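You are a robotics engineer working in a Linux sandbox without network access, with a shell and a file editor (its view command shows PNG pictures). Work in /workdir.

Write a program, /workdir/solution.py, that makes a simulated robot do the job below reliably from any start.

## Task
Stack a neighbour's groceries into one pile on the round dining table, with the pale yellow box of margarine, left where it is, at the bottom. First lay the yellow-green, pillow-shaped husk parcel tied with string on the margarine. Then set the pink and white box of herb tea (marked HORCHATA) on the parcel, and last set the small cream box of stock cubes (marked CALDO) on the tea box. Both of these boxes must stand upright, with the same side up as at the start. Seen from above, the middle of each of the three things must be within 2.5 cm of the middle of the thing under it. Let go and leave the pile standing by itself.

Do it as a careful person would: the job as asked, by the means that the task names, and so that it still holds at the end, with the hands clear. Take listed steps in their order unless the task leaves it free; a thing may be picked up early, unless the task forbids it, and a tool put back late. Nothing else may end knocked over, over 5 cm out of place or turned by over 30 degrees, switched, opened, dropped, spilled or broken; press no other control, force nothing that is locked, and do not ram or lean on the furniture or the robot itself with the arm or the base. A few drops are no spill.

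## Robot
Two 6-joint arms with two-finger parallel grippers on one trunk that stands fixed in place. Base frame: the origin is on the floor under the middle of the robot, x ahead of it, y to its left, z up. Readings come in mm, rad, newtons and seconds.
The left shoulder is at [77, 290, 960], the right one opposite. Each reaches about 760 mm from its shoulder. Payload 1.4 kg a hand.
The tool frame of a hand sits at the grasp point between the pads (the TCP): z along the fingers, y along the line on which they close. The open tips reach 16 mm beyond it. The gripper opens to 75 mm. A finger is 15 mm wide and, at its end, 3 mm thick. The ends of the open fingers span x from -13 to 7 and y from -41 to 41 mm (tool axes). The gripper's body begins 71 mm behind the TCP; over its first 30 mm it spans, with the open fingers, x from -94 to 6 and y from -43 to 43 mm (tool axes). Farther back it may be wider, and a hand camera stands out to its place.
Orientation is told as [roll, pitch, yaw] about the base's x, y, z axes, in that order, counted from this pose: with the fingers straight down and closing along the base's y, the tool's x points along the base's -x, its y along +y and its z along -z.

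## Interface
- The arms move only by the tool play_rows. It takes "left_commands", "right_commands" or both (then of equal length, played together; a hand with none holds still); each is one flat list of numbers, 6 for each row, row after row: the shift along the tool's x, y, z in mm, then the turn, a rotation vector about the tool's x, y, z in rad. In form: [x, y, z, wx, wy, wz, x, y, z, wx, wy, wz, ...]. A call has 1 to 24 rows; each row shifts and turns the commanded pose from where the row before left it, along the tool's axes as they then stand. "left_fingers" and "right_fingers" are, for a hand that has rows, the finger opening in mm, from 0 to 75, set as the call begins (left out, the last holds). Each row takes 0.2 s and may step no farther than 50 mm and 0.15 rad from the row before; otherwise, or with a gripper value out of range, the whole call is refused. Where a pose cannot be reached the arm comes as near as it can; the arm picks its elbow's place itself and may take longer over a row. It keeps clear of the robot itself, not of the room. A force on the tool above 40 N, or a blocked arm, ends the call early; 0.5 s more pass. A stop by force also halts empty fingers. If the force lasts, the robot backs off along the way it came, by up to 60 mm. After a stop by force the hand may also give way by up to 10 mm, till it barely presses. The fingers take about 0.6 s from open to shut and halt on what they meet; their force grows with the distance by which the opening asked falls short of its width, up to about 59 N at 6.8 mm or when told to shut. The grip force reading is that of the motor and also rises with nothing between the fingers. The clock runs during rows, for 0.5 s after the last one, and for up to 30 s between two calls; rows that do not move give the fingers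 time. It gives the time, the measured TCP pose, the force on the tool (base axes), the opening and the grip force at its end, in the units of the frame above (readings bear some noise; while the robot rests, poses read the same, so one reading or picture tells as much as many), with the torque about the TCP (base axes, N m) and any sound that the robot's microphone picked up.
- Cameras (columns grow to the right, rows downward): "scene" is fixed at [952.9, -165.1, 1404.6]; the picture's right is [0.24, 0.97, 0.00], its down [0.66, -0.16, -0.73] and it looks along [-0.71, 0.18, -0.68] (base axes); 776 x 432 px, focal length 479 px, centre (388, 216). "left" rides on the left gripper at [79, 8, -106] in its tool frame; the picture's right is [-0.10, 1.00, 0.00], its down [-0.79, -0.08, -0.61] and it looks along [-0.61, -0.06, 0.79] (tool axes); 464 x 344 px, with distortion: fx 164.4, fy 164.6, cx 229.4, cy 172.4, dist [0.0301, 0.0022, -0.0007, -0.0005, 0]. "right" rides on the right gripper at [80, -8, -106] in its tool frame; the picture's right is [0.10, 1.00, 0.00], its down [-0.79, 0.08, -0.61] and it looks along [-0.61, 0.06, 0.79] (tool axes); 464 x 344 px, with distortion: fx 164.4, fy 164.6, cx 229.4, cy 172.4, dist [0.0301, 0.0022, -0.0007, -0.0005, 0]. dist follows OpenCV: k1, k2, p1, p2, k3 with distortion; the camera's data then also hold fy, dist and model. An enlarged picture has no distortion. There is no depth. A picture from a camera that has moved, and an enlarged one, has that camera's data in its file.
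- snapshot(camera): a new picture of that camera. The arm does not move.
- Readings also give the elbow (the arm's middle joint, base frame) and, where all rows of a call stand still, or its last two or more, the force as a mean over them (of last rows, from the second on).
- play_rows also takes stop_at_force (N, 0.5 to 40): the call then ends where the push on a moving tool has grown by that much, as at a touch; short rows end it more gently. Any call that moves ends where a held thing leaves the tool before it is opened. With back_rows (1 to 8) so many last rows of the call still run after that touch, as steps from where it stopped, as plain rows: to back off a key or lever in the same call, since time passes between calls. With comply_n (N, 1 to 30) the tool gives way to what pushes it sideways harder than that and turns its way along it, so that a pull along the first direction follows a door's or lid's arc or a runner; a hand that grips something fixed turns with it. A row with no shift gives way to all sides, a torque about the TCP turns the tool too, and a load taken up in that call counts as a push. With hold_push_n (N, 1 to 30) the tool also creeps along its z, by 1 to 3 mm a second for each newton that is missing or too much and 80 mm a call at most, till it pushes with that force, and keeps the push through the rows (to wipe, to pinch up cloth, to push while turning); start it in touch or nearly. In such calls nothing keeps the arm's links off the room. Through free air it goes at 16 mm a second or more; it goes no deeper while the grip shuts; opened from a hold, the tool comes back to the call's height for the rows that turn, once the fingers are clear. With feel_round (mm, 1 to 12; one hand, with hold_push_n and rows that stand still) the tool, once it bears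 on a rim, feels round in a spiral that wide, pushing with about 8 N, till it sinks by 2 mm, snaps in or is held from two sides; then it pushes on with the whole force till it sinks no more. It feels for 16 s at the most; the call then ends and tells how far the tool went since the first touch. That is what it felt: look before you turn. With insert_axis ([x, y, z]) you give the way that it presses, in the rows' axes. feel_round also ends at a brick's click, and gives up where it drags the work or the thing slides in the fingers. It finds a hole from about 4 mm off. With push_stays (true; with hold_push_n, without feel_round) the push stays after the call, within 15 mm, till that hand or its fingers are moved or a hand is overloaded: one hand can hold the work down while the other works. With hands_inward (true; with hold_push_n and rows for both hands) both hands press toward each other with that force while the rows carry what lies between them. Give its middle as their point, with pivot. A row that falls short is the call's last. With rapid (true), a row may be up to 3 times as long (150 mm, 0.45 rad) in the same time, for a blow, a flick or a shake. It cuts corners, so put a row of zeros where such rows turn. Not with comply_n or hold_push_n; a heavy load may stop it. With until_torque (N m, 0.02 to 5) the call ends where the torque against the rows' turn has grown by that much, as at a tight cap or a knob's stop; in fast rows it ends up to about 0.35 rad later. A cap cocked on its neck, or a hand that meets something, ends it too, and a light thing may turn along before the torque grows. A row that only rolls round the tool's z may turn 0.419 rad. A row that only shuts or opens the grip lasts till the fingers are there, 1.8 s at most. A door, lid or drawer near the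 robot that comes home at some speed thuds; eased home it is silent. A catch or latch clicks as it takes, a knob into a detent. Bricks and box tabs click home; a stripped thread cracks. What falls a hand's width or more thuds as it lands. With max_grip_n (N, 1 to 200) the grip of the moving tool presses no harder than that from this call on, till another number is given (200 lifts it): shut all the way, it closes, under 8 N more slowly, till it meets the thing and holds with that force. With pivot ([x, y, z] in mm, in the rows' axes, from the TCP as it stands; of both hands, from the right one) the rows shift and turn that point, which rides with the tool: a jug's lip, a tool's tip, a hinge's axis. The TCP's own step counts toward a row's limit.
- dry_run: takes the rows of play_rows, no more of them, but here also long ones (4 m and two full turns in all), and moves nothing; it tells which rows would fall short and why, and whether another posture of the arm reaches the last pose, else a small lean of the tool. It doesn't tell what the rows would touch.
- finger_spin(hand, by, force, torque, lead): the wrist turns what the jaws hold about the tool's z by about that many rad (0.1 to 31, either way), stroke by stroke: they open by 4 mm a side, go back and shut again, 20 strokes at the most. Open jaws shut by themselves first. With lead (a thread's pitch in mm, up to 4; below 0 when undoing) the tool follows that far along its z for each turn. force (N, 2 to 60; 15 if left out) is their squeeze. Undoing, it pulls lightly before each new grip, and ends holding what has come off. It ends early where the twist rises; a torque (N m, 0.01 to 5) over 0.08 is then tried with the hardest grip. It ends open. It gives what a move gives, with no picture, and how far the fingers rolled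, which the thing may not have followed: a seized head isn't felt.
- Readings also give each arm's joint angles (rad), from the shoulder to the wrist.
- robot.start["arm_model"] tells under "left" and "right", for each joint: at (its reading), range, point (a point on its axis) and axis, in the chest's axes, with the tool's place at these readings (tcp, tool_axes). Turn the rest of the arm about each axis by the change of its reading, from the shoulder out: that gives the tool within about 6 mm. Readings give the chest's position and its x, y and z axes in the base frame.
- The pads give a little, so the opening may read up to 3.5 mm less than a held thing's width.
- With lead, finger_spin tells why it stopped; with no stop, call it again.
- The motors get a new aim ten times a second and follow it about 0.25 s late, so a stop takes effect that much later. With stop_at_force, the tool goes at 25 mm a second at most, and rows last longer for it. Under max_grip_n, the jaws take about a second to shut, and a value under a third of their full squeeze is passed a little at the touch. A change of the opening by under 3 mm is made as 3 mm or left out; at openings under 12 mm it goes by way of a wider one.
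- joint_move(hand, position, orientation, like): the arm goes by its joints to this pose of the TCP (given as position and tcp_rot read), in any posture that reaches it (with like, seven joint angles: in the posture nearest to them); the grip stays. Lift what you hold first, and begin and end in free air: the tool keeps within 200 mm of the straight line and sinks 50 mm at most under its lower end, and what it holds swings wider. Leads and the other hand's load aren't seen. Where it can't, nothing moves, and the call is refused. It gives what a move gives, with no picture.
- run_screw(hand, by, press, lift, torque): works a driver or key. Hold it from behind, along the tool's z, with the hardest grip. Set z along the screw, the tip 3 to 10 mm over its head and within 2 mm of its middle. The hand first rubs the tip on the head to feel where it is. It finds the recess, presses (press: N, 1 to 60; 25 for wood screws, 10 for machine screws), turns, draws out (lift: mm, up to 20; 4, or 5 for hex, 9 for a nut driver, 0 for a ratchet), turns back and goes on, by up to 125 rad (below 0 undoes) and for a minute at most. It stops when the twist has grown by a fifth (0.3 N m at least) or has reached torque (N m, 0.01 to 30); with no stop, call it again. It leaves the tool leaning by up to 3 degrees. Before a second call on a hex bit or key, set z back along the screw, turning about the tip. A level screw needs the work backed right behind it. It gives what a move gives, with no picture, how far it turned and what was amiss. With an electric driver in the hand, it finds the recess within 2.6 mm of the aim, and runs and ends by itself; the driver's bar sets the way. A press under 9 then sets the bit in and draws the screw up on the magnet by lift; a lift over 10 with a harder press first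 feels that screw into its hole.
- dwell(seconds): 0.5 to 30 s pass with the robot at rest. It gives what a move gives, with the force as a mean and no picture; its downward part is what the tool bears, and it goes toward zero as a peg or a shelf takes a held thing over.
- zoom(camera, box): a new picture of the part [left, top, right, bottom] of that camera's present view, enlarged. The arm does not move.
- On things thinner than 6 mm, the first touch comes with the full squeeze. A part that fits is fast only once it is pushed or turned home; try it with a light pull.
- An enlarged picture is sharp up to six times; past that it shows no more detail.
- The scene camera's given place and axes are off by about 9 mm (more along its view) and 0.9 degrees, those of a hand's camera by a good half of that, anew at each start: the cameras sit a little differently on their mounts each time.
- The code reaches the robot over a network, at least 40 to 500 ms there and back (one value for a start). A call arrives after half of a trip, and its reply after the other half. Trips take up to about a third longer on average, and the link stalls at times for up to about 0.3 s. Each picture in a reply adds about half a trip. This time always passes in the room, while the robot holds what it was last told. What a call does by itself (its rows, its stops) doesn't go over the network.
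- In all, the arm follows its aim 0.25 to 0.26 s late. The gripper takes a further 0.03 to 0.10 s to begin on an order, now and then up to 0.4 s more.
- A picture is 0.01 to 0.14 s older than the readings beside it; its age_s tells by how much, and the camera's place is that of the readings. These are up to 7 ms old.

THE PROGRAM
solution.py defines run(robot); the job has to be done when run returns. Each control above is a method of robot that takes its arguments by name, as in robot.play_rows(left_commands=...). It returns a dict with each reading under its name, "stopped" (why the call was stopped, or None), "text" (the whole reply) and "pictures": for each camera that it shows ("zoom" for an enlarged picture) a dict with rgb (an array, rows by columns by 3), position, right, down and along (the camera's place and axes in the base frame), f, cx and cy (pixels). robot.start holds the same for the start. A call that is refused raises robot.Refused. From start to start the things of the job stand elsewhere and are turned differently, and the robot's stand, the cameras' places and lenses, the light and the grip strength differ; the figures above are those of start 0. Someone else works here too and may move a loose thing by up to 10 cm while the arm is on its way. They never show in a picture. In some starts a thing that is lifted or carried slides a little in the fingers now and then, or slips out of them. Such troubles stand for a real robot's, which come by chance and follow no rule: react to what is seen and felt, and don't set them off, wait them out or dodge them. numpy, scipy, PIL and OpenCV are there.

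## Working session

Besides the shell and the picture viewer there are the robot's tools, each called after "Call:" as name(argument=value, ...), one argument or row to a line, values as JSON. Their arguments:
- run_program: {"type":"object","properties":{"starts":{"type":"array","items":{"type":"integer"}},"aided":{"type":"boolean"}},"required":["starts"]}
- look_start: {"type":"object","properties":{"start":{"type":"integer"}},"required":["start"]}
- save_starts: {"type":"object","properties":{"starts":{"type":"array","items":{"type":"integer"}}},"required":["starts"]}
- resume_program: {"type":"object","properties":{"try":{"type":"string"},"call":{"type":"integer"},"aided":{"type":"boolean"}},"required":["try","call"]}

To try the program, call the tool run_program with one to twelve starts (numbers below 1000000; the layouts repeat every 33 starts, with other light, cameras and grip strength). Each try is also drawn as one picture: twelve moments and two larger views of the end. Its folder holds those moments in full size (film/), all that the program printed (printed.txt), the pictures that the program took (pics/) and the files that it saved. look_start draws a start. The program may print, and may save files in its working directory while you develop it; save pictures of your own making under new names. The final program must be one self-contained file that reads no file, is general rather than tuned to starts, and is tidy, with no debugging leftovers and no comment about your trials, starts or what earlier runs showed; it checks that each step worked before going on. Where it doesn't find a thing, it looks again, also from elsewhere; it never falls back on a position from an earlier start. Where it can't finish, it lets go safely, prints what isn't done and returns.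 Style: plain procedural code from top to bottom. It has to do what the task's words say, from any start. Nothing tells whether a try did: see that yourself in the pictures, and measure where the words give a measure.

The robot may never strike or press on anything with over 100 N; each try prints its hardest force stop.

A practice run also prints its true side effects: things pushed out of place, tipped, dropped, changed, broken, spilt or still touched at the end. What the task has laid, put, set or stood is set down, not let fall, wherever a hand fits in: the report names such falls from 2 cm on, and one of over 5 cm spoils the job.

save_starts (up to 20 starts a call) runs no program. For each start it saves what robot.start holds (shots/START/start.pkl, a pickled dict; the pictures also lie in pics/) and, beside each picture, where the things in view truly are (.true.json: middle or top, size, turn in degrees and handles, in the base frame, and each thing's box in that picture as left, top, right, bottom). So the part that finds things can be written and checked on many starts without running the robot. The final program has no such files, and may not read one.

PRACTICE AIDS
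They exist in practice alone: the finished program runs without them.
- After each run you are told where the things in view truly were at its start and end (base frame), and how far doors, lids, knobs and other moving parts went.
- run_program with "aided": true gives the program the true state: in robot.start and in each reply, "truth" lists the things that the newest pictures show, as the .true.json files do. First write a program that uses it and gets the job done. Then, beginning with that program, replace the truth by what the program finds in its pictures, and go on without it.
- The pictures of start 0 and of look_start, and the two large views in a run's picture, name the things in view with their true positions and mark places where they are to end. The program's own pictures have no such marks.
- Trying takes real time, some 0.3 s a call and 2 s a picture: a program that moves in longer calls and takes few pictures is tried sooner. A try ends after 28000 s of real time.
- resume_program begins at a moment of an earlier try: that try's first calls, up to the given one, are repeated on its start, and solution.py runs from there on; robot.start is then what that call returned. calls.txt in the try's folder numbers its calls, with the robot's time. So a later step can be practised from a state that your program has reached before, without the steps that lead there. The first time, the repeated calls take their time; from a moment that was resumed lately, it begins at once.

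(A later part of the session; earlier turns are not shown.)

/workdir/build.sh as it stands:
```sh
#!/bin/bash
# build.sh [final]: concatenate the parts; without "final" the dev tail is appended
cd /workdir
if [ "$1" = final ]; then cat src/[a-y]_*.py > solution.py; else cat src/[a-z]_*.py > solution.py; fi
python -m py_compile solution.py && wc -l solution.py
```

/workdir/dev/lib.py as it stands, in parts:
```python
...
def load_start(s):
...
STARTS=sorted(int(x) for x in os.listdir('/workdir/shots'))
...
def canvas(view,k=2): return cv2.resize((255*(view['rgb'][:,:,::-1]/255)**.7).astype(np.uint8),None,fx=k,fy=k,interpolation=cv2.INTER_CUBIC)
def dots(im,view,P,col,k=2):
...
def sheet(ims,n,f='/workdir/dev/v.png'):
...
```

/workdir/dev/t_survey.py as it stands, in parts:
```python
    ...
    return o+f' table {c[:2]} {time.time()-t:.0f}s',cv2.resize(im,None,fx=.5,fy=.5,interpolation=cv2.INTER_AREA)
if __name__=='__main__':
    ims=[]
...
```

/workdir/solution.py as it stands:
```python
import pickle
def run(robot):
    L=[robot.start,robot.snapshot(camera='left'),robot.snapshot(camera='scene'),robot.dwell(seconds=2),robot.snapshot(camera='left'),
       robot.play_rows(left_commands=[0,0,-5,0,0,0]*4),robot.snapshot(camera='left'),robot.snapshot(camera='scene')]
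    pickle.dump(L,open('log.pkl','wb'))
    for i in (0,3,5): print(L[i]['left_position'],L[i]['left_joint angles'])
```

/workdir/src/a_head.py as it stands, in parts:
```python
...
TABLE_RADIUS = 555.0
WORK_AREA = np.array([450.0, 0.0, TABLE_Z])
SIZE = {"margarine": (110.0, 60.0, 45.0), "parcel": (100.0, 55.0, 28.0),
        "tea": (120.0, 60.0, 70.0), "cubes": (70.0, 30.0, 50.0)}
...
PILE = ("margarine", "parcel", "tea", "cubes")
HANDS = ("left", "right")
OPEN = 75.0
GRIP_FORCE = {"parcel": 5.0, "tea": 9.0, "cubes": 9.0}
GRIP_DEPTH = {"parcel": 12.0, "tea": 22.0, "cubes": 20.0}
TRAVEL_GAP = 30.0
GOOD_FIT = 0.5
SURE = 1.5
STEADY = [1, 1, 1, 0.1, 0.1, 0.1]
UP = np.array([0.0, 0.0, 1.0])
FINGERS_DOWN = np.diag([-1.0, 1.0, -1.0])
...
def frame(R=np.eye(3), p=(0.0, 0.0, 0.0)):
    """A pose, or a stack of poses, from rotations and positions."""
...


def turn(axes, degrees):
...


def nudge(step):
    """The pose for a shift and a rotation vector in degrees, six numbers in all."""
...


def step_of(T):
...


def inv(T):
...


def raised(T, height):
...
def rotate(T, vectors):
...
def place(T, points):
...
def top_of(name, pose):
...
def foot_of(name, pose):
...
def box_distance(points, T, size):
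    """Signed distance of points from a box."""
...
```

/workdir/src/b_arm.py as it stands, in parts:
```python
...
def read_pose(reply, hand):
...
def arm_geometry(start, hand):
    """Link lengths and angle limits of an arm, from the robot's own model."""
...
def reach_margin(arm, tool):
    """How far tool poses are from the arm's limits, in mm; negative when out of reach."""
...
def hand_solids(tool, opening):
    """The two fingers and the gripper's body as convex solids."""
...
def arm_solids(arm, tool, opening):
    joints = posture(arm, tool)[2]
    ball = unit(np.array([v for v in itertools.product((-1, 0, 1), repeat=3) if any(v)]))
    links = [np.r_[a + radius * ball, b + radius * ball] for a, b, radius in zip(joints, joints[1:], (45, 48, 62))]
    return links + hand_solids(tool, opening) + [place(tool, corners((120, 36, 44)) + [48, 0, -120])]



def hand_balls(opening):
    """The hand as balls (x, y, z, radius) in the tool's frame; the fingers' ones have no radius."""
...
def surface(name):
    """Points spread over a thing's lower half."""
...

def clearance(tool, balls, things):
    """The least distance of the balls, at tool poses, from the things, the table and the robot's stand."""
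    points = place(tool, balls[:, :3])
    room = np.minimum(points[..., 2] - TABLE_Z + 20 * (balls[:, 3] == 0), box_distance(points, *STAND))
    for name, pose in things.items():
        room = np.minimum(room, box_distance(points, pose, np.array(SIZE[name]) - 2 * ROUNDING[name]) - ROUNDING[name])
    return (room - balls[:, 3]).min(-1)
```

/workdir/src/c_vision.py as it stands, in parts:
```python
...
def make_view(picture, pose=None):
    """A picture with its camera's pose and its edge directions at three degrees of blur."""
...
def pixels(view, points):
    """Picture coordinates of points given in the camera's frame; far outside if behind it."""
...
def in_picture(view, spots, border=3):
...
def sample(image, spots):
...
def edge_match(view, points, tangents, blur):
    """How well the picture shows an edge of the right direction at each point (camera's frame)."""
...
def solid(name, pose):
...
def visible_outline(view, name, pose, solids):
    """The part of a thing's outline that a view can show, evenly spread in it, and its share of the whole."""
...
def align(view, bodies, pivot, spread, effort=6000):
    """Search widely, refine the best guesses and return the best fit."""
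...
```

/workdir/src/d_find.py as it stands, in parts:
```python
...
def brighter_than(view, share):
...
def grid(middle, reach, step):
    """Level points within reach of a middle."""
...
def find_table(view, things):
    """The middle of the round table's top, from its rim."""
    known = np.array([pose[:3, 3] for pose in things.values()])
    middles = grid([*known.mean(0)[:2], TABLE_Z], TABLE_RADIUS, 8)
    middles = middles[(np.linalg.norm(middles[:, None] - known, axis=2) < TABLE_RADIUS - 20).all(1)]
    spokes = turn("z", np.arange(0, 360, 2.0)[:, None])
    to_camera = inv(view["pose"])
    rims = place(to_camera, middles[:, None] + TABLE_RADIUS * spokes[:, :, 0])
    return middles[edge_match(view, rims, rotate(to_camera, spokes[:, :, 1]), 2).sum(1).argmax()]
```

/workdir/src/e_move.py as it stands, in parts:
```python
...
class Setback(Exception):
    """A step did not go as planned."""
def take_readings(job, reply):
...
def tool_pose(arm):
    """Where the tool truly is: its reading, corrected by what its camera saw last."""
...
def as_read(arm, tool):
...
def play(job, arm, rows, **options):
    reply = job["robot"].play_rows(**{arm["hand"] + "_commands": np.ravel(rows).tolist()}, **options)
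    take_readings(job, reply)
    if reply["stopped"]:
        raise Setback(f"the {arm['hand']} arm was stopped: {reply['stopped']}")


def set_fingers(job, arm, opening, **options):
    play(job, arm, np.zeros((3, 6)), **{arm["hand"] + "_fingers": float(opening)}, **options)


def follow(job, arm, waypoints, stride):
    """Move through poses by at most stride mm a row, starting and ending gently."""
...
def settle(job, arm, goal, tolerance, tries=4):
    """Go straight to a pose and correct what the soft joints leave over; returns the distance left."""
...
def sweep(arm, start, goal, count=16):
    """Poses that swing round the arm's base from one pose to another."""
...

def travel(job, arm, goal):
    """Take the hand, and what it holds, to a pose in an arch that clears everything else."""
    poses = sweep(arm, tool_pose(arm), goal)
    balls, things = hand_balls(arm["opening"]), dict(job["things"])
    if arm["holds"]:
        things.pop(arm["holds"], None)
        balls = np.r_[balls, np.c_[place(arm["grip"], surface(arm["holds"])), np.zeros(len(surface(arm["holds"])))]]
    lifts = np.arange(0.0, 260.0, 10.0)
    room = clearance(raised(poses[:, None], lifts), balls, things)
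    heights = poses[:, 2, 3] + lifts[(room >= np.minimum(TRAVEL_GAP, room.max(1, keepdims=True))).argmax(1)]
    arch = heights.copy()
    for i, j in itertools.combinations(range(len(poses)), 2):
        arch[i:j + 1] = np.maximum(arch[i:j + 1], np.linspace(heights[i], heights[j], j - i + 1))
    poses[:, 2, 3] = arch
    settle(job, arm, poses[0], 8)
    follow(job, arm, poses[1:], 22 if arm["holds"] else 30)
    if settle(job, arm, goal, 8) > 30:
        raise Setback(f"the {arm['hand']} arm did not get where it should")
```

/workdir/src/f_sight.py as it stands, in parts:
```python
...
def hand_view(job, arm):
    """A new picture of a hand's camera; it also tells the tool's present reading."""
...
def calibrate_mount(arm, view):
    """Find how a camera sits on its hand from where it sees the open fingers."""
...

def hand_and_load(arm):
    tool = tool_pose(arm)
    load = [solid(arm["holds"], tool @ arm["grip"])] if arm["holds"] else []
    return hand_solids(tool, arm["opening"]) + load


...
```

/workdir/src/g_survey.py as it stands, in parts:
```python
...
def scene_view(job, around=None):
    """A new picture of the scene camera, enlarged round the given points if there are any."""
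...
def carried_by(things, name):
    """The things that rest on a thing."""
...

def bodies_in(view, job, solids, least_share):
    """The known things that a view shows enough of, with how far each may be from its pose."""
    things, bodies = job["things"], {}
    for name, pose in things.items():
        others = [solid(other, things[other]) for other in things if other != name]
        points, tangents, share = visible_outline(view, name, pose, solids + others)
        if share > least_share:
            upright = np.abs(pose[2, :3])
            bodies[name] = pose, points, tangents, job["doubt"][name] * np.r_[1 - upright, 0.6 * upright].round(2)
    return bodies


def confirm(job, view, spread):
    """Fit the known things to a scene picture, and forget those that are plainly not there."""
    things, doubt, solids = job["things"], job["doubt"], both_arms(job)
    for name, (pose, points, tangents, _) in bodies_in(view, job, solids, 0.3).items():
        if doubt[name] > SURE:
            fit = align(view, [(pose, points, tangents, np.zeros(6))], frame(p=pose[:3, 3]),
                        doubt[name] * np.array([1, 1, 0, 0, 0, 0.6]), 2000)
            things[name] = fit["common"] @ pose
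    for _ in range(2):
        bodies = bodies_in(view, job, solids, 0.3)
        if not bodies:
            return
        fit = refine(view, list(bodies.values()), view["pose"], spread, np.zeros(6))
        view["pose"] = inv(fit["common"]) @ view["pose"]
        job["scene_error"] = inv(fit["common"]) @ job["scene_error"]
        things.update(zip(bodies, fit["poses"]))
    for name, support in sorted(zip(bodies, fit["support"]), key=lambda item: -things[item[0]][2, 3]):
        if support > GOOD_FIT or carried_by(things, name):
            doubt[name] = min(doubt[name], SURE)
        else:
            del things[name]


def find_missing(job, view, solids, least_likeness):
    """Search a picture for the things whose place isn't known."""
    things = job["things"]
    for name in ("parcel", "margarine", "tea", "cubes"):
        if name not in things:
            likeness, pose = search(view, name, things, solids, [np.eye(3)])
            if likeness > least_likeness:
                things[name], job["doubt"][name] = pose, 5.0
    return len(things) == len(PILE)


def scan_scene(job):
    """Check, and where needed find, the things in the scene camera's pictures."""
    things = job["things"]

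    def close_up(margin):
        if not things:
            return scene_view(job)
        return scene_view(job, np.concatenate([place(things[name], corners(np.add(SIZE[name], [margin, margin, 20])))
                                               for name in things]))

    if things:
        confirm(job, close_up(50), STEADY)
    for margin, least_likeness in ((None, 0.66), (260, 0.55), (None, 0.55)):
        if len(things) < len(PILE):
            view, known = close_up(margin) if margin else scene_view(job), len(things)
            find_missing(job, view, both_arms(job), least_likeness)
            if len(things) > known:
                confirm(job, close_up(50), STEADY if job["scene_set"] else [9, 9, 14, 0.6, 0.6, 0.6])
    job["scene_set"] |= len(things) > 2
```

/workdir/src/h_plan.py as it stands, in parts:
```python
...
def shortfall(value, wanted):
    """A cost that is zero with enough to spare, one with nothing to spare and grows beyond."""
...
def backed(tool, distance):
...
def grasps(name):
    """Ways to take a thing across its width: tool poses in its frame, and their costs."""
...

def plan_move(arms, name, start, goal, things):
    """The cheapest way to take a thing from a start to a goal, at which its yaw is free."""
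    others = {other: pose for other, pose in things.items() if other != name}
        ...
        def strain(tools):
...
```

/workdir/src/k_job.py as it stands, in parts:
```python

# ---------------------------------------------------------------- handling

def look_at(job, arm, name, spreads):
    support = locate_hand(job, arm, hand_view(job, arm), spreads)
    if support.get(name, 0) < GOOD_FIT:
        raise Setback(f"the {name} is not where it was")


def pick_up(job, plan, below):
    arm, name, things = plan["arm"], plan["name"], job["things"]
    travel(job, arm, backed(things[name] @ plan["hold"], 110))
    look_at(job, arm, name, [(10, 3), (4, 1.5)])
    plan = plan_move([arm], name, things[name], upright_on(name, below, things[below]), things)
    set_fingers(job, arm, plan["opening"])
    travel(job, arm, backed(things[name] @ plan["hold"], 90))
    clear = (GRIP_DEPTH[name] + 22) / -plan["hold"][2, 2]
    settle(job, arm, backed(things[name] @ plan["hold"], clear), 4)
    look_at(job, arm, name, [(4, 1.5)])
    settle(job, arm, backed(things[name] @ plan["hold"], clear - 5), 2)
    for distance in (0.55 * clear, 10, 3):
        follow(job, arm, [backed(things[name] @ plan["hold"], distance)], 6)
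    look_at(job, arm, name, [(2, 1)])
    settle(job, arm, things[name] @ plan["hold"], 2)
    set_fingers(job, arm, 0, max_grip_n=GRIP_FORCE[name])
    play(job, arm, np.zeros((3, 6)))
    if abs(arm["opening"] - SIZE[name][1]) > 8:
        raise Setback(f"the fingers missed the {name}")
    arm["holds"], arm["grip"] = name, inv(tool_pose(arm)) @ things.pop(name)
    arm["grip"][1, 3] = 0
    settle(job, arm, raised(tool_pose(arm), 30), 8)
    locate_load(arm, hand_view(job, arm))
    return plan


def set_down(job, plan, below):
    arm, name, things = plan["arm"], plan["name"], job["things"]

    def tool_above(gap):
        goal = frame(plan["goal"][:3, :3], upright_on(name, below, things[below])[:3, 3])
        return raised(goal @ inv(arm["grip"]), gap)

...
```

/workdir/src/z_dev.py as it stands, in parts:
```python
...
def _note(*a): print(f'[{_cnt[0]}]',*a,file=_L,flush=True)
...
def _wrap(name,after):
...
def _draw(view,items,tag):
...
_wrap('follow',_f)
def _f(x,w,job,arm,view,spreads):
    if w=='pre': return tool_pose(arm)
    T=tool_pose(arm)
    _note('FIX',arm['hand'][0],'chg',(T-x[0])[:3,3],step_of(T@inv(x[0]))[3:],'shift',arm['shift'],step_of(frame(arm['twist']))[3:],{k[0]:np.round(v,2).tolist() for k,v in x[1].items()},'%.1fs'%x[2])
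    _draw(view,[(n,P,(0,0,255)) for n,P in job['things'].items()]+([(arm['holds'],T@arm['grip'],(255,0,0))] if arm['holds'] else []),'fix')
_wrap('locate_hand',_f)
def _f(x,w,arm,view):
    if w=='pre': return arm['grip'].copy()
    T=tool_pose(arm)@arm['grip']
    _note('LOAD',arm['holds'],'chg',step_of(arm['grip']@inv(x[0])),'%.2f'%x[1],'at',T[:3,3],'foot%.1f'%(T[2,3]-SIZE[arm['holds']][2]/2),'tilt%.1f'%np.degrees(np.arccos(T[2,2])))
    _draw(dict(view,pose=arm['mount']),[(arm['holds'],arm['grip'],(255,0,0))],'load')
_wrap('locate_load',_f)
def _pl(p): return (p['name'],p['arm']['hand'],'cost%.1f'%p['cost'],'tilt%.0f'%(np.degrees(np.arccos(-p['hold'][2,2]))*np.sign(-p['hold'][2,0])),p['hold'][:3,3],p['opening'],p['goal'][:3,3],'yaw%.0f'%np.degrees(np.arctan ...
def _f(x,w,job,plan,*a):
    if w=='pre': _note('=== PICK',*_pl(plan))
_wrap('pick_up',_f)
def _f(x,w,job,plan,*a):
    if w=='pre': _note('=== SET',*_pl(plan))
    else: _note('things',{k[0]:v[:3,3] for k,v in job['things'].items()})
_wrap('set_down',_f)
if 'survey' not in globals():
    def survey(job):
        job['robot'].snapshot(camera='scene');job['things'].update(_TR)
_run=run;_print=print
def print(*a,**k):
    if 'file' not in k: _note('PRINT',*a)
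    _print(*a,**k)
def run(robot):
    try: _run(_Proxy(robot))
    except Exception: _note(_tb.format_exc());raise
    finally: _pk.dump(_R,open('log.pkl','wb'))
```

```bash
cd /workdir && cp -r src /tmp/src_old && python - <<'E'
import re
def sub(f,a,b):
    s=open(f).read();assert s.count(a)==1,(f,a,s.count(a));open(f,'w').write(s.replace(a,b))
sub('src/a_head.py','''GOOD_FIT = 0.5
SURE = 1.5
STEADY = [1, 1, 1, 0.1, 0.1, 0.1]
''','''WELL_CENTRED = 18.0
MOST_MOVES = 14
HOPELESS = 70.0
# How far the left and the right arm are swung outward while the cameras look for the things.
LOOKOUTS = ((40, 45), (-25, 45), (40, -25))
# The share of an outline that a picture has to bear out.
GOOD_FIT, FAIR_FIT, NO_FIT = 0.5, 0.3, 0.1
# How far a thing may be from where it is thought to be.
SURE, UNSURE = 1.5, 5.0
# How far (shift, twist) a hand may be from where it is thought to be, for each round of a fit.
WIDE, NEAR, FINE = ((14, 2.5), (5, 1.5), (2, 0.7)), ((4, 1.0),), ((2, 0.5),)
''')
sub('src/b_arm.py','''[48, 0, -120])]



def''','''[48, 0, -120])]


def''')
sub('src/e_move.py','''    reply = job["robot"].play_rows(**{arm["hand"] + "_commands": np.ravel(rows).tolist()}, **options)
    take_readings(job, reply)
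    if reply["stopped"]:
''','''    try:
        reply = job["robot"].play_rows(**{arm["hand"] + "_commands": np.ravel(rows).tolist()}, **options)
    except job["robot"].Refused as refusal:
        raise Setback(f"a move was refused: {refusal}")
    take_readings(job, reply)
    if arm["holds"] and arm["opening"] < SIZE[arm["holds"]][1] - 10:
        name, arm["holds"] = arm["holds"], None
        raise Setback(f"the {name} slipped out of the fingers")
    if reply["stopped"]:
''')
s=open('src/e_move.py').read();i=s.index('def travel(')
open('src/e_move.py','w').write(s[:i]+'''def travel(job, arm, goal):
    """Take the hand and its load in an arch to a pose, or as near above it as clears everything."""
    poses, balls = sweep(arm, tool_pose(arm), goal), hand_balls(arm["opening"])
    if arm["holds"]:
        balls = np.r_[balls, load_balls(arm["holds"], arm["grip"])]
    lifts = np.arange(0.0, 260.0, 10.0)
    room = clearance(raised(poses[:, None], lifts), balls, job["things"])
    heights = poses[:, 2, 3] + lifts[(room >= np.minimum(TRAVEL_GAP, room.max(1, keepdims=True))).argmax(1)]
    arch = heights.copy()
    for i, j in itertools.combinations(range(len(poses)), 2):
        arch[i:j + 1] = np.maximum(arch[i:j + 1], np.linspace(heights[i], heights[j], j - i + 1))
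    poses[:, 2, 3] = arch
    settle(job, arm, poses[0], 8)
    follow(job, arm, poses[1:], 22 if arm["holds"] else 30)
    if settle(job, arm, poses[-1], 8) > 30:
        raise Setback(f"the {arm['hand']} arm did not get where it should")


def park(job, arm, swing):
    """Hold a hand high and near its shoulder, swung outward by so many degrees."""
    R = turn("z", swing if arm["hand"] == "left" else -swing)
    goal = frame(R @ turn("y", -12) @ FINGERS_DOWN, arm["base"] + R @ [250, 0, 40])
    if np.abs(goal - tool_pose(arm)).max() > 30:
        travel(job, arm, goal)
''')
sub('src/b_arm.py','''def clearance(''','''def load_balls(name, grip):
    return np.c_[place(grip, surface(name)), np.zeros(len(surface(name)))]


def clearance(''')
s=open('src/f_sight.py').read();i=s.index('def hand_and_load(')
open('src/f_sight.py','w').write(s[:i]+'''def hand_and_load(arm, tool):
    load = [solid(arm["holds"], tool @ arm["grip"])] if arm["holds"] else []
    return hand_solids(tool, arm["opening"]) + load


def bodies_in(view, job, solids, least_share):
    """The known things that a view shows enough of, with how far each may be from its pose."""
    things, bodies = job["things"], {}
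    for name, pose in things.items():
        others = [solid(other, things[other]) for other in things if other != name]
        points, tangents, share = visible_outline(view, name, pose, solids + others)
        if share > least_share:
            upright = np.abs(pose[2, :3])
            bodies[name] = pose, points, tangents, job["doubt"][name] * np.r_[1 - upright, 0.6 * upright].round(2)
    return bodies


def locate_hand(job, arm, view, spreads):
    """Where a hand must be for its camera to see the things as it does, and each one's fit and pose."""
    tool = tool_pose(arm)
    for shift, twist in spreads:
        view["pose"] = tool @ arm["mount"]
        bodies = bodies_in(view, job, hand_and_load(arm, tool), 0.15)
        if not bodies:
            return tool, {}
        fit = align(view, list(bodies.values()), frame(p=tool[:3, 3]), [shift] * 3 + [twist] * 3, 3000 + 600 * shift)
        tool = inv(fit["common"]) @ tool
    return tool, dict(zip(bodies, zip(fit["support"], fit["poses"])))


def locate_load(arm, view):
    """Find how the held thing lies in the fingers now; it may have slid or swung between them."""
    view, fingers = dict(view, pose=arm["mount"]), hand_solids(np.eye(4), arm["opening"])
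    results = [(FAIR_FIT, arm["grip"])]
    for spreads, handicap in (((3, 1.5), 0.0), ((12, 5, 2), 0.08)):
        grip, support = arm["grip"], 0.0
        for spread in spreads:
            points, tangents, share = visible_outline(view, arm["holds"], grip, fingers)
            if share > 0:
                fit = align(view, [(grip, points, tangents, np.zeros(6))], np.eye(4), [spread, 0.7] * 2 + [spread, 0.7])
                grip, support = fit["common"] @ grip, fit["support"][0]
        results.append((support - handicap, grip))
    support, arm["grip"] = max(results, key=lambda result: result[0])
    return support


def look(job, arm, spreads, names, least):
    """Correct a hand's reading by its camera, if one of the named things fits well enough.

    Returns the fits of those of them that are in view; a poor fit is checked with a second picture.
    """
    for _ in range(2):
        view = hand_view(job, arm)
        if arm["holds"]:
            locate_load(arm, view)
        tool, seen = locate_hand(job, arm, view, spreads)
        fits = [seen[name][0] for name in names if name in seen]
        if max(fits, default=0) > least:
            arm["twist"], arm["shift"] = tool[:3, :3] @ arm["read"][:3, :3].T, (tool - arm["read"])[:3, 3]
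            for name, (support, pose) in seen.items():
                if support > GOOD_FIT:
                    job["things"][name], job["doubt"][name] = pose, SURE
            break
    return fits
''')
s=open('src/g_survey.py').read()
i=s.index('def bodies_in(');j=s.index('def confirm(');s=s[:i]+s[j:]
s=s.replace('pose, 5.0\n    return len(things) == len(PILE)\n','pose, UNSURE\n')
s=s.replace('''    if things:
        confirm(job, close_up(50), STEADY)''','''    steady, unknown = [1, 1, 1, 0.1, 0.1, 0.1], [9, 9, 14, 0.6, 0.6, 0.6]
    if things:
        confirm(job, close_up(50), steady)''').replace('STEADY if job["scene_set"] else [9, 9, 14, 0.6, 0.6, 0.6]','steady if job["scene_set"] else unknown')
s+='''

def survey(job):
    """Look, from one lookout after the other, until every thing's place is known for sure."""
    def in_doubt():
        return [name for name in PILE if name not in job["things"] or job["doubt"][name] > SURE]

    for swings in LOOKOUTS:
        for swing, hand in sorted(zip(swings, HANDS), reverse=True):
            park(job, job["arms"][hand], swing)
        scan_scene(job)
        for swing, arm in zip(swings, job["arms"].values()):
            if swing < 0 and in_doubt():
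                look(job, arm, WIDE, PILE, GOOD_FIT)
                find_missing(job, hand_view(job, arm), hand_and_load(arm, tool_pose(arm)), 0.55)
        if not in_doubt():
            return


def free_spots(job):
    """Points on bare parts of the table, well inside its rim and apart from the things."""
    view, things = scene_view(job), job["things"]
    spots = grid(find_table(view, things), TABLE_RADIUS - 85, 15)
    around = pixels(view, place(inv(view["pose"]), spots[:, None] + grid(np.zeros(3), 75, 15)))
    usable = (in_picture(view, around) & ~sample(brighter_than(view, 0.55), around)).mean(1) > 0.95
    for name, pose in things.items():
        usable &= box_distance(spots, pose, SIZE[name]) > 85
    spots, chosen = spots[usable], []
    while len(spots) and len(chosen) < 10:
        chosen.append(spots[np.linalg.norm(spots - WORK_AREA + [80, 0, 0], axis=1).argmin()])
        spots = spots[np.linalg.norm(spots - chosen[-1], axis=1) > 55]
    return chosen
'''
open('src/g_survey.py','w').write(s)
sub('src/d_find.py','''    return middles[edge_match(view, rims, rotate(to_camera, spokes[:, :, 1]), 2).sum(1).argmax()]''','''    inside = pixels(view, place(to_camera, middles[:, None] + (TABLE_RADIUS - 30) * spokes[:, :, 0]))
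    bright = in_picture(view, inside) & sample(brighter_than(view, 0.55), inside)
    return middles[(edge_match(view, rims, rotate(to_camera, spokes[:, :, 1]), 2) - 0.5 * bright).sum(1).argmax()]''')
s=open('src/h_plan.py').read();i=s.index('def plan_move(')
open('src/h_plan.py','w').write(s[:i]+'''def strain(arm, tools):
    """The cost of working at tool poses near an arm's limits."""
    margins = [reach_margin(arm, as_read(arm, T)) for T in (tools, raised(tools, 45), backed(tools, 80))]
    return 20 * shortfall(np.min(margins, 0), 25)


def release_opening(name):
    return min(OPEN, SIZE[name][1] + 25)


def landings(name, site, things):
    """A thing's upright poses on a site, which is another thing or a point on the table, and their costs."""
    yaws = np.arange(0, 360, 10.0)
    if isinstance(site, str):
        below = things[site]
        spot, first = [*below[:2, 3], top_of(site, below)], np.degrees(np.arctan2(below[1, 0], below[0, 0]))
        costs = 0.5 * np.sin(np.radians(yaws)) ** 2
    else:
        spot, first, costs = site, 0.0, 0 * yaws
    return frame(turn("z", first + yaws[:, None]), spot + SIZE[name][2] / 2 * UP), costs


def plan_landing(arm, name, hold, site, things):
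    """The cheapest pose in which to leave a thing on a site, and its cost."""
    goals, costs = landings(name, site, things)
    beside = {other: pose for other, pose in things.items()
              if other != name and top_of(other, pose) > foot_of(name, goals[0]) + 1}
    hands = backed((goals @ hold)[:, None], np.array([0, 40]))
    room = np.minimum(clearance(hands, hand_balls(release_opening(name)), beside).min(1),
                      clearance(goals, load_balls(name, np.eye(4)), beside))
    costs = costs + strain(arm, goals @ hold) + 20 * shortfall(room, 14)
    return {"goal": goals[costs.argmin()], "cost": costs.min()}


def plan_move(arms, name, site, things):
    """The cheapest way to take a thing and to leave it on a site."""
    start, others = things[name], {other: pose for other, pose in things.items() if other != name}
    holds, costs = grasps(name)
    balls = hand_balls(OPEN)
    costs = costs + 20 * shortfall(clearance(start @ holds, balls[balls[:, 3] > 0], {name: start}), 6)
    costs = costs + 10 * HOPELESS * len(carried_by(things, name))
    openings = np.unique(np.minimum(OPEN, SIZE[name][1] + np.array([9, 14, 20, 28])))
    approach = backed((start @ holds)[:, None], np.array([0, 25, 50]))
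    crowding = np.array([20 * shortfall(clearance(approach, hand_balls(opening), others).min(1), 14)
                         + 20 * shortfall(opening - SIZE[name][1], 16) - 0.01 * opening for opening in openings])
    plans = []
    for arm in arms:
        taking = costs + crowding.min(0) + 0.01 * OPEN + strain(arm, start @ holds)
        leaving = strain(arm, landings(name, site, things)[0] @ holds[:, None]).min(1)
        for i in np.argsort(taking + leaving)[:12]:
            landing = plan_landing(arm, name, holds[i], site, things)
            plans.append({"arm": arm, "name": name, "site": site, "hold": holds[i], "goal": landing["goal"],
                          "opening": openings[crowding[:, i].argmin()], "cost": taking[i] + landing["cost"]})
    return min(plans, key=lambda plan: plan["cost"])


def left_to_do(things):
    """The things that don't stand on the pile as they should yet, each with the one it belongs on."""
    pairs = list(zip(PILE[1:], PILE))
    while pairs and all(name in things for name in pairs[0]):
        name, below = pairs[0]
        if name not in carried_by(things, below) or np.linalg.norm((things[name] - things[below])[:2, 3]) > WELL_CENTRED:
            break
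        pairs.pop(0)
    return pairs


def plan_pile(arms, things):
    """Plans for all that is left to do, in its order."""
    things, plans = dict(things), []
    for name, below in left_to_do(things):
        plans.append(plan_move(arms, name, below, things))
        things[name] = plans[-1]["goal"]
    return plans


def next_move(job):
    """Plan the next step of the pile, or else to put a thing aside if that makes the rest much easier."""
    arms, things = job["arms"].values(), job["things"]
    direct = plan_pile(arms, things)
    best, least = direct[0], sum(plan["cost"] for plan in direct)
    if max(plan["cost"] for plan in direct) > 6:
        for spot, (name, _) in itertools.product(job["spots"], left_to_do(things)):
            aside = plan_move(arms, name, spot, things)
            total = aside["cost"] + 4
            if total < min(least, HOPELESS):
                total += sum(plan["cost"] for plan in plan_pile(arms, {**things, name: aside["goal"]}))
                if total < least:
                    best, least = aside, total
    if best["cost"] > HOPELESS:
        raise Setback(f"there is no safe way to move the {best['name']}")
    return best
''')
open('src/k_job.py','w').write('''

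# ---------------------------------------------------------------- handling

def pick_up(job, plan):
    """Take a thing, steering by the hand's camera, and lift it a little."""
    arm, name, things = plan["arm"], plan["name"], job["things"]

    def grasp(distance):
        return backed(things[name] @ plan["hold"], distance)

    def check(spreads, least):
        if max(look(job, arm, spreads, [name], least), default=0) <= least:
            del things[name]
            raise Setback(f"the {name} is no longer where it was")

    travel(job, arm, raised(grasp(60), 55))
    check(WIDE, GOOD_FIT)
    plan.update(plan_move([arm], name, plan["site"], things))
    if abs(arm["opening"] - plan["opening"]) > 3:
        set_fingers(job, arm, plan["opening"])
    clear = (GRIP_DEPTH[name] + 22) / -plan["hold"][2, 2]
    travel(job, arm, grasp(clear + 30))
    settle(job, arm, grasp(clear), 4)
    check(NEAR, FAIR_FIT)
    settle(job, arm, grasp(clear - 5), 2.5)
    for distance in (0.55 * clear, 10, 3):
        follow(job, arm, [grasp(distance)], 6)
    check(FINE, FAIR_FIT)
    if settle(job, arm, grasp(0), 2.5, 3) > 9:
        raise Setback(f"the fingers did not get round the {name}")
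    set_fingers(job, arm, 0, max_grip_n=GRIP_FORCE[name])
    play(job, arm, np.zeros((3, 6)))
    if abs(arm["opening"] - SIZE[name][1]) > 8:
        raise Setback(f"the fingers missed the {name}")
    off_plan = step_of(inv(tool_pose(arm)) @ things.pop(name) @ plan["hold"])
    arm["holds"], arm["grip"] = name, nudge(off_plan * [1, 0, 1, 0, 1, 0]) @ inv(plan["hold"])
    settle(job, arm, raised(tool_pose(arm), 30), 8)
    locate_load(arm, hand_view(job, arm))


def viewpoint(job, arm, tool, names):
    """A pose above and beside a tool pose from which the camera sees much of some things, past its load."""
    def merit(pose):
        bodies = bodies_in(dict(arm["view"], pose=pose @ arm["mount"]), job, hand_and_load(arm, pose), 0.15)
        shown = sum(len(bodies[name][1]) for name in names if name in bodies)
        detour = np.linalg.norm((pose - tool_pose(arm))[:3, 3])
        return shown - 0.15 * detour - 300 * shortfall(reach_margin(arm, as_read(arm, pose)), 30)

    return max((raised(tool @ frame(p=(0, side, -back)), 45) for side in (-90, 0, 90) for back in (0, 50)), key=merit)


def lower_until_it_rests(job, arm, height):
    """Sink in small steps until the hand, at about the expected height, stops following."""
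    for attempt in range(8):
        before = tool_pose(arm)[2, 3] - height
        follow(job, arm, [raised(tool_pose(arm), -np.clip(before, 3, 6))], 3)
        after = tool_pose(arm)[2, 3] - height
        if before - after < 1 and after < 2 + attempt:
            return
    raise Setback(f"the {arm['holds']} did not come to rest")


def let_go(job, arm, opening):
    arm["holds"] = None
    set_fingers(job, arm, opening)
    follow(job, arm, [backed(tool_pose(arm), 95)], 12)


def set_down(job, arm, site):
    """Set the held thing on a site, steering by the hand's camera, let go and look how it stands."""
    name, things, on_pile = arm["holds"], job["things"], isinstance(site, str)
    marks = PILE[:PILE.index(name)] if on_pile else PILE

    def tool_above(gap):
        goal = frame(landing["goal"][:3, :3], landings(name, site, things)[0][0, :3, 3])
        return raised(goal @ inv(arm["grip"]), gap)

    def check(spreads, least, absent):
        if max(look(job, arm, spreads, marks, least), default=least) < absent and on_pile:
            raise Setback(f"the {site} is no longer where it was")

    landing = plan_landing(arm, name, inv(arm["grip"]), site, things)
    travel(job, arm, viewpoint(job, arm, tool_above(0), marks))
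    check(WIDE, GOOD_FIT, GOOD_FIT)
    landing = plan_landing(arm, name, inv(arm["grip"]), site, things)
    if landing["cost"] > HOPELESS and on_pile:
        raise Setback(f"the {name} can't be set on the {site} as it is held")
    travel(job, arm, tool_above(35))
    check(NEAR, FAIR_FIT, NO_FIT)
    for _ in range(3):
        settle(job, arm, tool_above(18), 3)
        check(FINE, FAIR_FIT, NO_FIT)
        for gap in (10, 5):
            follow(job, arm, [tool_above(gap)], 5)
        check(FINE, FAIR_FIT, NO_FIT)
        off = step_of(inv(tool_pose(arm)) @ tool_above(5))
        if np.linalg.norm((tool_pose(arm) - tool_above(0))[:2, 3]) < 6 and np.linalg.norm(off[3:]) < 5:
            break
    lower_until_it_rests(job, arm, tool_above(0)[2, 3])
    middle = (tool_pose(arm) @ arm["grip"])[:2, 3]
    things[name] = frame(landing["goal"][:3, :3], [*middle, landing["goal"][2, 3]])
    job["doubt"][name] = UNSURE
    let_go(job, arm, release_opening(name))
    look(job, arm, NEAR, [name], FAIR_FIT)
    job["doubt"][name] += 1


def back_out(job, plan):
    """After a setback: put what the hand still holds on the table, and draw the hand clear."""
    arm, things = plan["arm"], job["things"]
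    for _ in range(3):
        try:
            play(job, arm, np.zeros((3, 6)))
            if not arm["holds"]:
                break
            site = min(job["spots"] + [plan["origin"]], key=lambda spot: plan_landing(
                arm, arm["holds"], inv(arm["grip"]), spot, things)["cost"])
            return set_down(job, arm, site)
        except Setback as trouble:
            print(trouble)
    let_go(job, arm, plan["opening"])


def move_thing(job, plan):
    arm, pose = plan["arm"], job["things"][plan["name"]]
    plan["origin"] = np.r_[pose[:2, 3], foot_of(plan["name"], pose)]
    for swing, other in zip(LOOKOUTS[0], job["arms"].values()):
        if other is not arm:
            park(job, other, swing)
    try:
        pick_up(job, plan)
        set_down(job, arm, plan["site"])
    except Setback as trouble:
        print(trouble)
        back_out(job, plan)
        job["doubt"] = dict.fromkeys(PILE, UNSURE)


# ---------------------------------------------------------------- the job

def set_up(robot):
    """What is known at the start: the arms, how their cameras sit, and what the scene camera shows."""
    job = {"robot": robot, "arms": {hand: arm_geometry(robot.start, hand) for hand in HANDS},
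           "things": {}, "doubt": {}, "spots": [],
           "scene": make_view(robot.start["pictures"]["scene"]), "scene_error": np.eye(4), "scene_set": False}
    take_readings(job, robot.start)
    for hand, arm in job["arms"].items():
        view = make_view(robot.start["pictures"][hand])
        arm.update(hand=hand, holds=None, twist=np.eye(3), shift=np.zeros(3), view=view,
                   nominal=inv(arm["read"]) @ view["pose"])
        calibrate_mount(arm, view)
    scan_scene(job)
    return job


def run(robot):
    job = set_up(robot)
    things, idle_rounds = job["things"], 0
    for moves_left in range(MOST_MOVES, -1, -1):
        try:
            survey(job)
            if not left_to_do(things) or moves_left == 0:
                break
            missing = [name for name in PILE if name not in things]
            if missing:
                raise Setback("not found: " + ", ".join(missing))
            job["spots"] = free_spots(job)
            move_thing(job, next_move(job))
        except (Setback, robot.Refused) as trouble:
            print(trouble)
            idle_rounds += 1
            if idle_rounds == 4:
                break
    for name, below in left_to_do(things):
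        print(f"Not done: the {name} does not stand on the {below} as it should.")
    if not left_to_do(things):
        print("The pile stands.")
''')
E
./build.sh final
```

```text
1121 solution.py
```

```bash
cd /workdir && python - <<'E'
s=open('src/z_dev.py').read()
i=s.index("def _f(x,w,job,arm,view,spreads):");j=s.index("_run=run")
s=s[:i]+'''def _f(x,w,job,arm,view,spreads):
    if w=='pre': return tool_pose(arm)
    T,seen=x[1];view=dict(view,pose=T@arm['mount'])
    _note('FIX',arm['hand'][0],spreads[0][0],'chg',(T-x[0])[:3,3],step_of(T@inv(x[0]))[3:],'shift',(T-arm['read'])[:3,3],step_of(T@inv(arm['read']))[3:],' '.join('%s%.2f'%(k[0],v[0]) for k,v in seen.items()),'%.1fs'%x[2])
    _draw(view,[(n,seen[n][1] if n in seen else P,(0,0,255)) for n,P in job['things'].items()]+([(arm['holds'],T@arm['grip'],(255,0,0))] if arm['holds'] else []),'fix')
_wrap('locate_hand',_f)
def _f(x,w,arm,view):
    if w=='pre': return arm['grip'].copy()
    T=tool_pose(arm)@arm['grip']
    _note('LOAD',arm['holds'],'chg',step_of(arm['grip']@inv(x[0])),'%.2f'%x[1],'at',T[:3,3],'foot%.1f'%(T[2,3]-SIZE[arm['holds']][2]/2),'tilt%.1f'%np.degrees(np.arccos(min(1,T[2,2]))))
    _draw(dict(view,pose=arm['mount']),[(arm['holds'],arm['grip'],(255,0,0))],'load')
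_wrap('locate_load',_f)
def _yaw(T): return np.degrees(np.arctan2(T[1,0],T[0,0]))
def _pl(p): return (p['name'],p['arm']['hand'],'to',p['site'],'cost%.1f'%p['cost'],'tilt%.0f'%(np.degrees(np.arccos(-p['hold'][2,2]))*np.sign(-p['hold'][2,0])),p['hold'][:3,3],p['opening'],'yaw%.0f'%_yaw(p['goal']))
def _th(job): return ' '.join('%s%s%.0f~%.1f'%(k[0],v[:3,3],_yaw(v),job['doubt'][k]) for k,v in job['things'].items())
def _f(x,w,job,plan):
    _note('=== PICK' if w=='pre' else 'picked',*_pl(plan))
_wrap('pick_up',_f)
def _f(x,w,job,arm,site):
    if w=='pre': _note('=== SET',arm['holds'],site)
    else: _note('things',_th(job))
_wrap('set_down',_f)
def _f(x,w,job,view,*a):
    if w=='post': _note('SCENE',_th(job),'%.1fs'%x[2]);_draw(view,[(n,P,(0,0,255)) for n,P in job['things'].items()],'scene')
_wrap('confirm',_f)
def _f(x,w,view,name,*a):
    if w=='post': _note('search',name,'%.2f'%x[1][0],None if x[1][1] is None else x[1][1][:3,3],'%.1fs'%x[2])
_wrap('search',_f)
def _f(x,w,job):
    if w=='post': _note('spots',*[p[:2].round() for p in x[1]],'%.1fs'%x[2])
_wrap('free_spots',_f)
def _f(x,w,arm,name,hold,site,things):
    if w=='post' and arm['holds']: _note('landing cost %.1f yaw %.0f'%(x[1]['cost'],_yaw(x[1]['goal'])))
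_wrap('plan_landing',_f)
'''+s[j:]
open('src/z_dev.py','w').write(s)
E
./build.sh; cd dev; cat > t_plan.py <<'E'
from lib import *
import multiprocessing as mp
def mkarms(d):
    A={h:arm_geometry(d,h) for h in HANDS}
    for h,a in A.items(): a.update(hand=h,holds=None,twist=np.eye(3),shift=np.zeros(3),read=read_pose(d,h),opening=75.)
    return A
def pl(p): return f"{p['name'][:3]}{'' if isinstance(p['site'],str) else p['site'][:2].round()} {p['arm']['hand'][0]} c{p['cost']:.1f} t{np.degrees(np.arccos(-p['hold'][2,2]))*np.sign(-p['hold'][2,0]):.0f} {(p['hold']@[-2,0,6,1])[[0,2]].round()} o{p['opening']:.0f}".ljust(36)
def mkjob(d,W):
    class R:
        def snapshot(s,camera): return d
    return dict(robot=R(),arms=mkarms(d),things=dict(W),doubt=dict.fromkeys(PILE,SURE),scene=make_view(d['pictures']['scene']),scene_error=np.eye(4),scene_set=True)
def one(s):
    d,W=load_start(s);job=mkjob(d,W);o=f'{s:2d} ';t=time.time();job['spots']=free_spots(job)
    v=scene_view(job);im=canvas(v,1);c=find_table(v,W);dots(im,v,c+TABLE_RADIUS*turn('z',np.arange(0,360,2.)[:,None])[:,:,0],(0,0,255),1)
    for p in job['spots']: dots(im,v,p+30*turn('z',np.arange(0,360,10.)[:,None])[:,:,0],(0,255,255),1)
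    o+=f"n{len(job['spots'])} "
    for i in range(6):
        if not left_to_do(job['things']): break
        try: p=next_move(job)
        except Setback as e: o+=str(e);break
        job['things'][p['name']]=p['goal'];o+='| '+pl(p)
    cv2.putText(im,str(s),(5,25),0,.8,(0,255,255),2)
    return o+'%.0fs'%(time.time()-t),cv2.resize(im,None,fx=.5,fy=.5,interpolation=cv2.INTER_AREA)
if __name__=='__main__':
    ims=[]
    for o,im in mp.Pool(2).imap(one,[int(x) for x in sys.argv[1:]] or STARTS): print(o,flush=True);ims.append(im)
    sheet(ims,4)
E
OMP_NUM_THREADS=1 python t_plan.py 0 2 12 14 15 17 18 20 21 22 23 25 27 28 29 30
```

```text
1207 solution.py
 0 n10 | cub[477. 222.] l c14.8 t25 [0. 5.] o39| par r c0.1 t30 [0. 2.] o75          | tea l c0.2 t35 [ 0. 13.] o75        | cub l c0.5 t40 [0. 5.] o58          64s
 2 n10 | par r c0.3 t35 [0. 2.] o75          | tea l c1.5 t55 [ 0. 13.] o75        | cub l c4.4 t55 [-10.  15.] o58      7s
12 n10 | par r c0.0 t25 [0. 2.] o75          | tea l c0.1 t25 [ 0. 13.] o75        | cub l c13.8 t25 [ 0. 15.] o58       58s
14 n10 | par r c0.0 t30 [0. 2.] o75          | tea l c0.8 t40 [ 0. 13.] o75        | cub l c0.8 t45 [0. 5.] o58          5s
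15 n10 | cub[384. 224.] l c0.3 t20 [0. 5.] o50| par r c0.0 t25 [0. 2.] o75          | tea l c0.1 t25 [ 0. 13.] o75        | cub l c0.2 t25 [0. 5.] o58          40s
17 n9 | par r c0.0 t25 [0. 2.] o75          | tea l c0.8 t45 [ 0. 13.] o75        | cub l c1.2 t50 [0. 5.] o58          6s
18 n10 | par r c0.2 t30 [0. 2.] o75          | tea l c2.0 t30 [ 0. 24.] o75        | cub l c0.3 t35 [0. 5.] o58          6s
20 n7 | par r c0.0 t30 [0. 2.] o75          | tea l c0.5 t35 [ 0. 13.] o75        | cub l c0.5 t40 [0. 5.] o58          3s
21 n10 | par r c0.2 t35 [0. 2.] o75          | tea l c1.6 t50 [ 0. 13.] o75        | cub l c3.8 t55 [ 0. 15.] o58        4s
22 n10 | cub[412. -80.] l c0.2 t25 [0. 5.] o58| par r c0.0 t25 [0. 2.] o75          | tea l c0.1 t25 [ 0. 13.] o75        | cub r c0.2 t25 [0. 5.] o58          32s
23 n10 | par r c0.3 t15 [0. 2.] o75          | tea l c0.1 t25 [ 0. 13.] o75        | cub l c0.2 t30 [0. 5.] o58          5s
25 n10 | par r c26.5 t50 [-30.   2.] o75     | tea l c1.5 t50 [ 0. 13.] o75        | cub l c3.1 t55 [ 0. 15.] o58        31s
27 n3 | par r c21.4 t0 [0. 2.] o64          | tea r c0.1 t25 [ 0. 13.] o75        | cub l c3.1 t50 [-10.   5.] o58      15s
28 n10 | par r c0.0 t25 [0. 2.] o75          | tea l c3.0 t25 [-18.  13.] o75      | cub l c0.3 t30 [0. 5.] o58          4s
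29 n10 | cub[355. -33.] l c0.2 t25 [0. 5.] o58| par r c0.0 t25 [0. 2.] o75          | tea l c0.1 t20 [ 0. 13.] o75        | cub l c0.2 t25 [0. 5.] o58          47s
30 n10 | par r c0.0 t25 [0. 2.] o75          | tea l c0.1 t25 [ 0. 13.] o75        | cub l c0.2 t25 [0. 5.] o58          4s
```

View /workdir/dev/v.png

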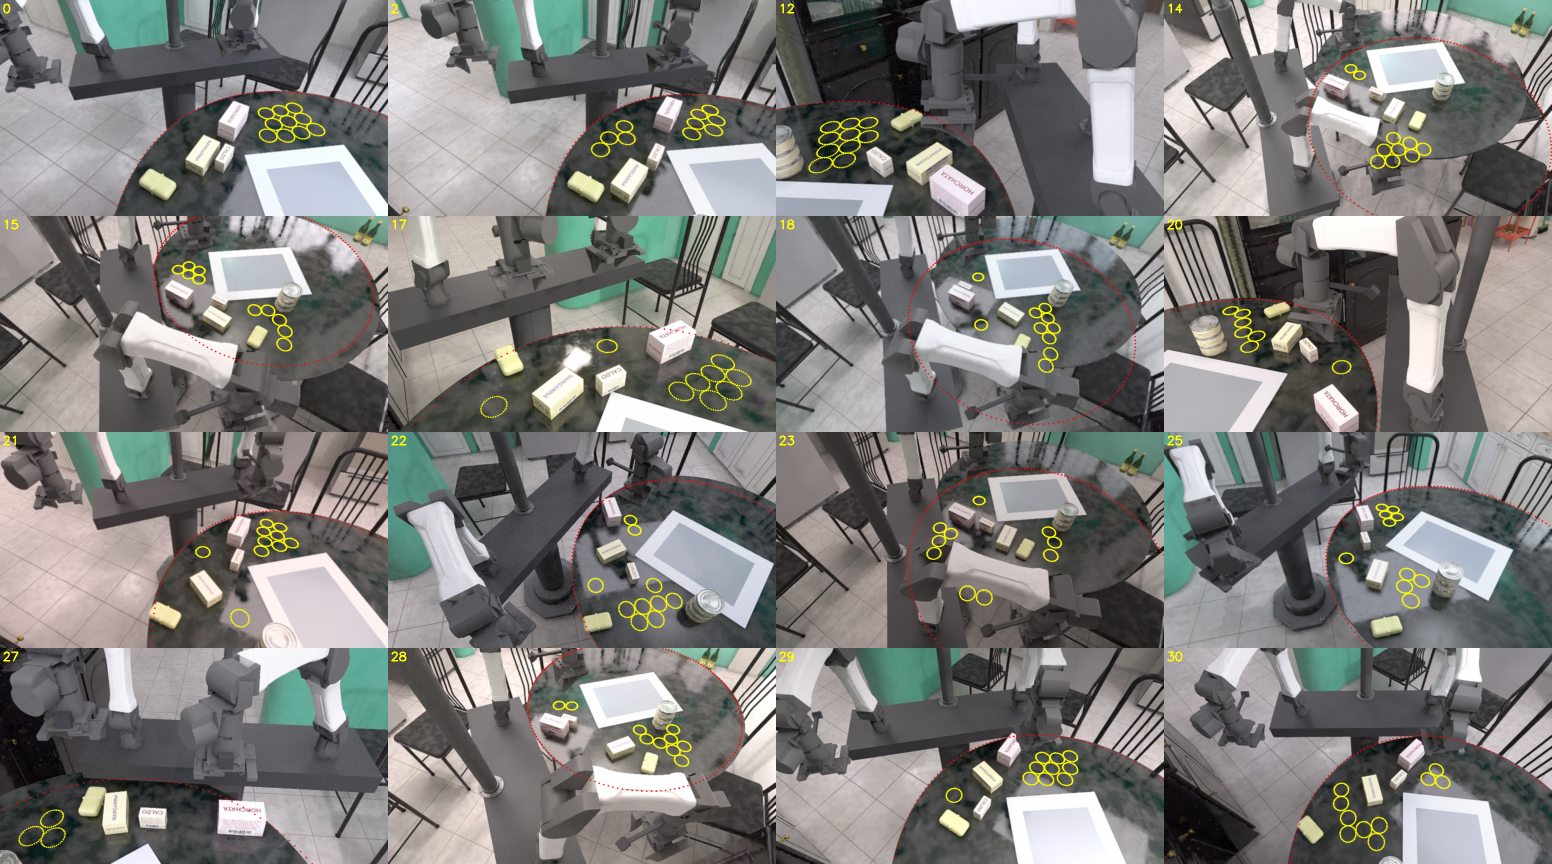

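```bash
cd /workdir/dev && cat > /tmp/c.py <<'E'
import sys;sys.path.insert(0,'/workdir/dev')
from lib import *
ims=[]
spokes=turn('z',np.arange(0,360,2.)[:,None])
for s in (14,18,23,3):
    d,W=load_start(s);v=make_view(d['pictures']['scene']);tc=inv(v['pose'])
    known=np.array([p[:3,3] for p in W.values()]);out=[]
    for R in (500,520,540,555,570,590):
        M=grid([*known.mean(0)[:2],TABLE_Z],R,8);M=M[(np.linalg.norm(M[:,None]-known,axis=2)<R-20).all(1)]
        e=edge_match(v,place(tc,M[:,None]+R*spokes[:,:,0]),rotate(tc,spokes[:,:,1]),2).sum(1);out.append((e.max().round(1),R,M[e.argmax()]))
    print(s,[(float(a),b,c[:2].round().tolist()) for a,b,c in out])
    _,R,c=max(out,key=lambda x:x[0]);im=canvas(v,1);dots(im,v,c+R*spokes[:,:,0],(0,0,255),1);ims.append(im)
sheet(ims,2)
E
python /tmp/c.py
```

```text
14 [(20.5, 500, [572.0, -86.0]), (23.0, 520, [616.0, -98.0]), (29.6, 540, [644.0, -110.0]), (33.6, 555, [734.0, 196.0]), (24.4, 570, [734.0, 212.0]), (21.9, 590, [594.0, -184.0])]
18 [(20.9, 500, [662.0, -30.0]), (19.8, 520, [642.0, -18.0]), (24.6, 540, [614.0, -54.0]), (22.7, 555, [607.0, -84.0]), (39.3, 570, [744.0, 260.0]), (26.8, 590, [724.0, 272.0])]
23 [(20.5, 500, [587.0, -66.0]), (27.4, 520, [703.0, 218.0]), (35.3, 540, [683.0, 230.0]), (20.5, 555, [676.0, 247.0]), (18.6, 570, [533.0, -128.0]), (18.1, 590, [489.0, -100.0])]
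3 [(21.4, 500, [703.0, 336.0]), (20.4, 520, [411.0, 124.0]), (24.1, 540, [679.0, -32.0]), (25.9, 555, [768.0, 265.0]), (42.8, 570, [777.0, 290.0]), (35.0, 590, [757.0, 302.0])]
```

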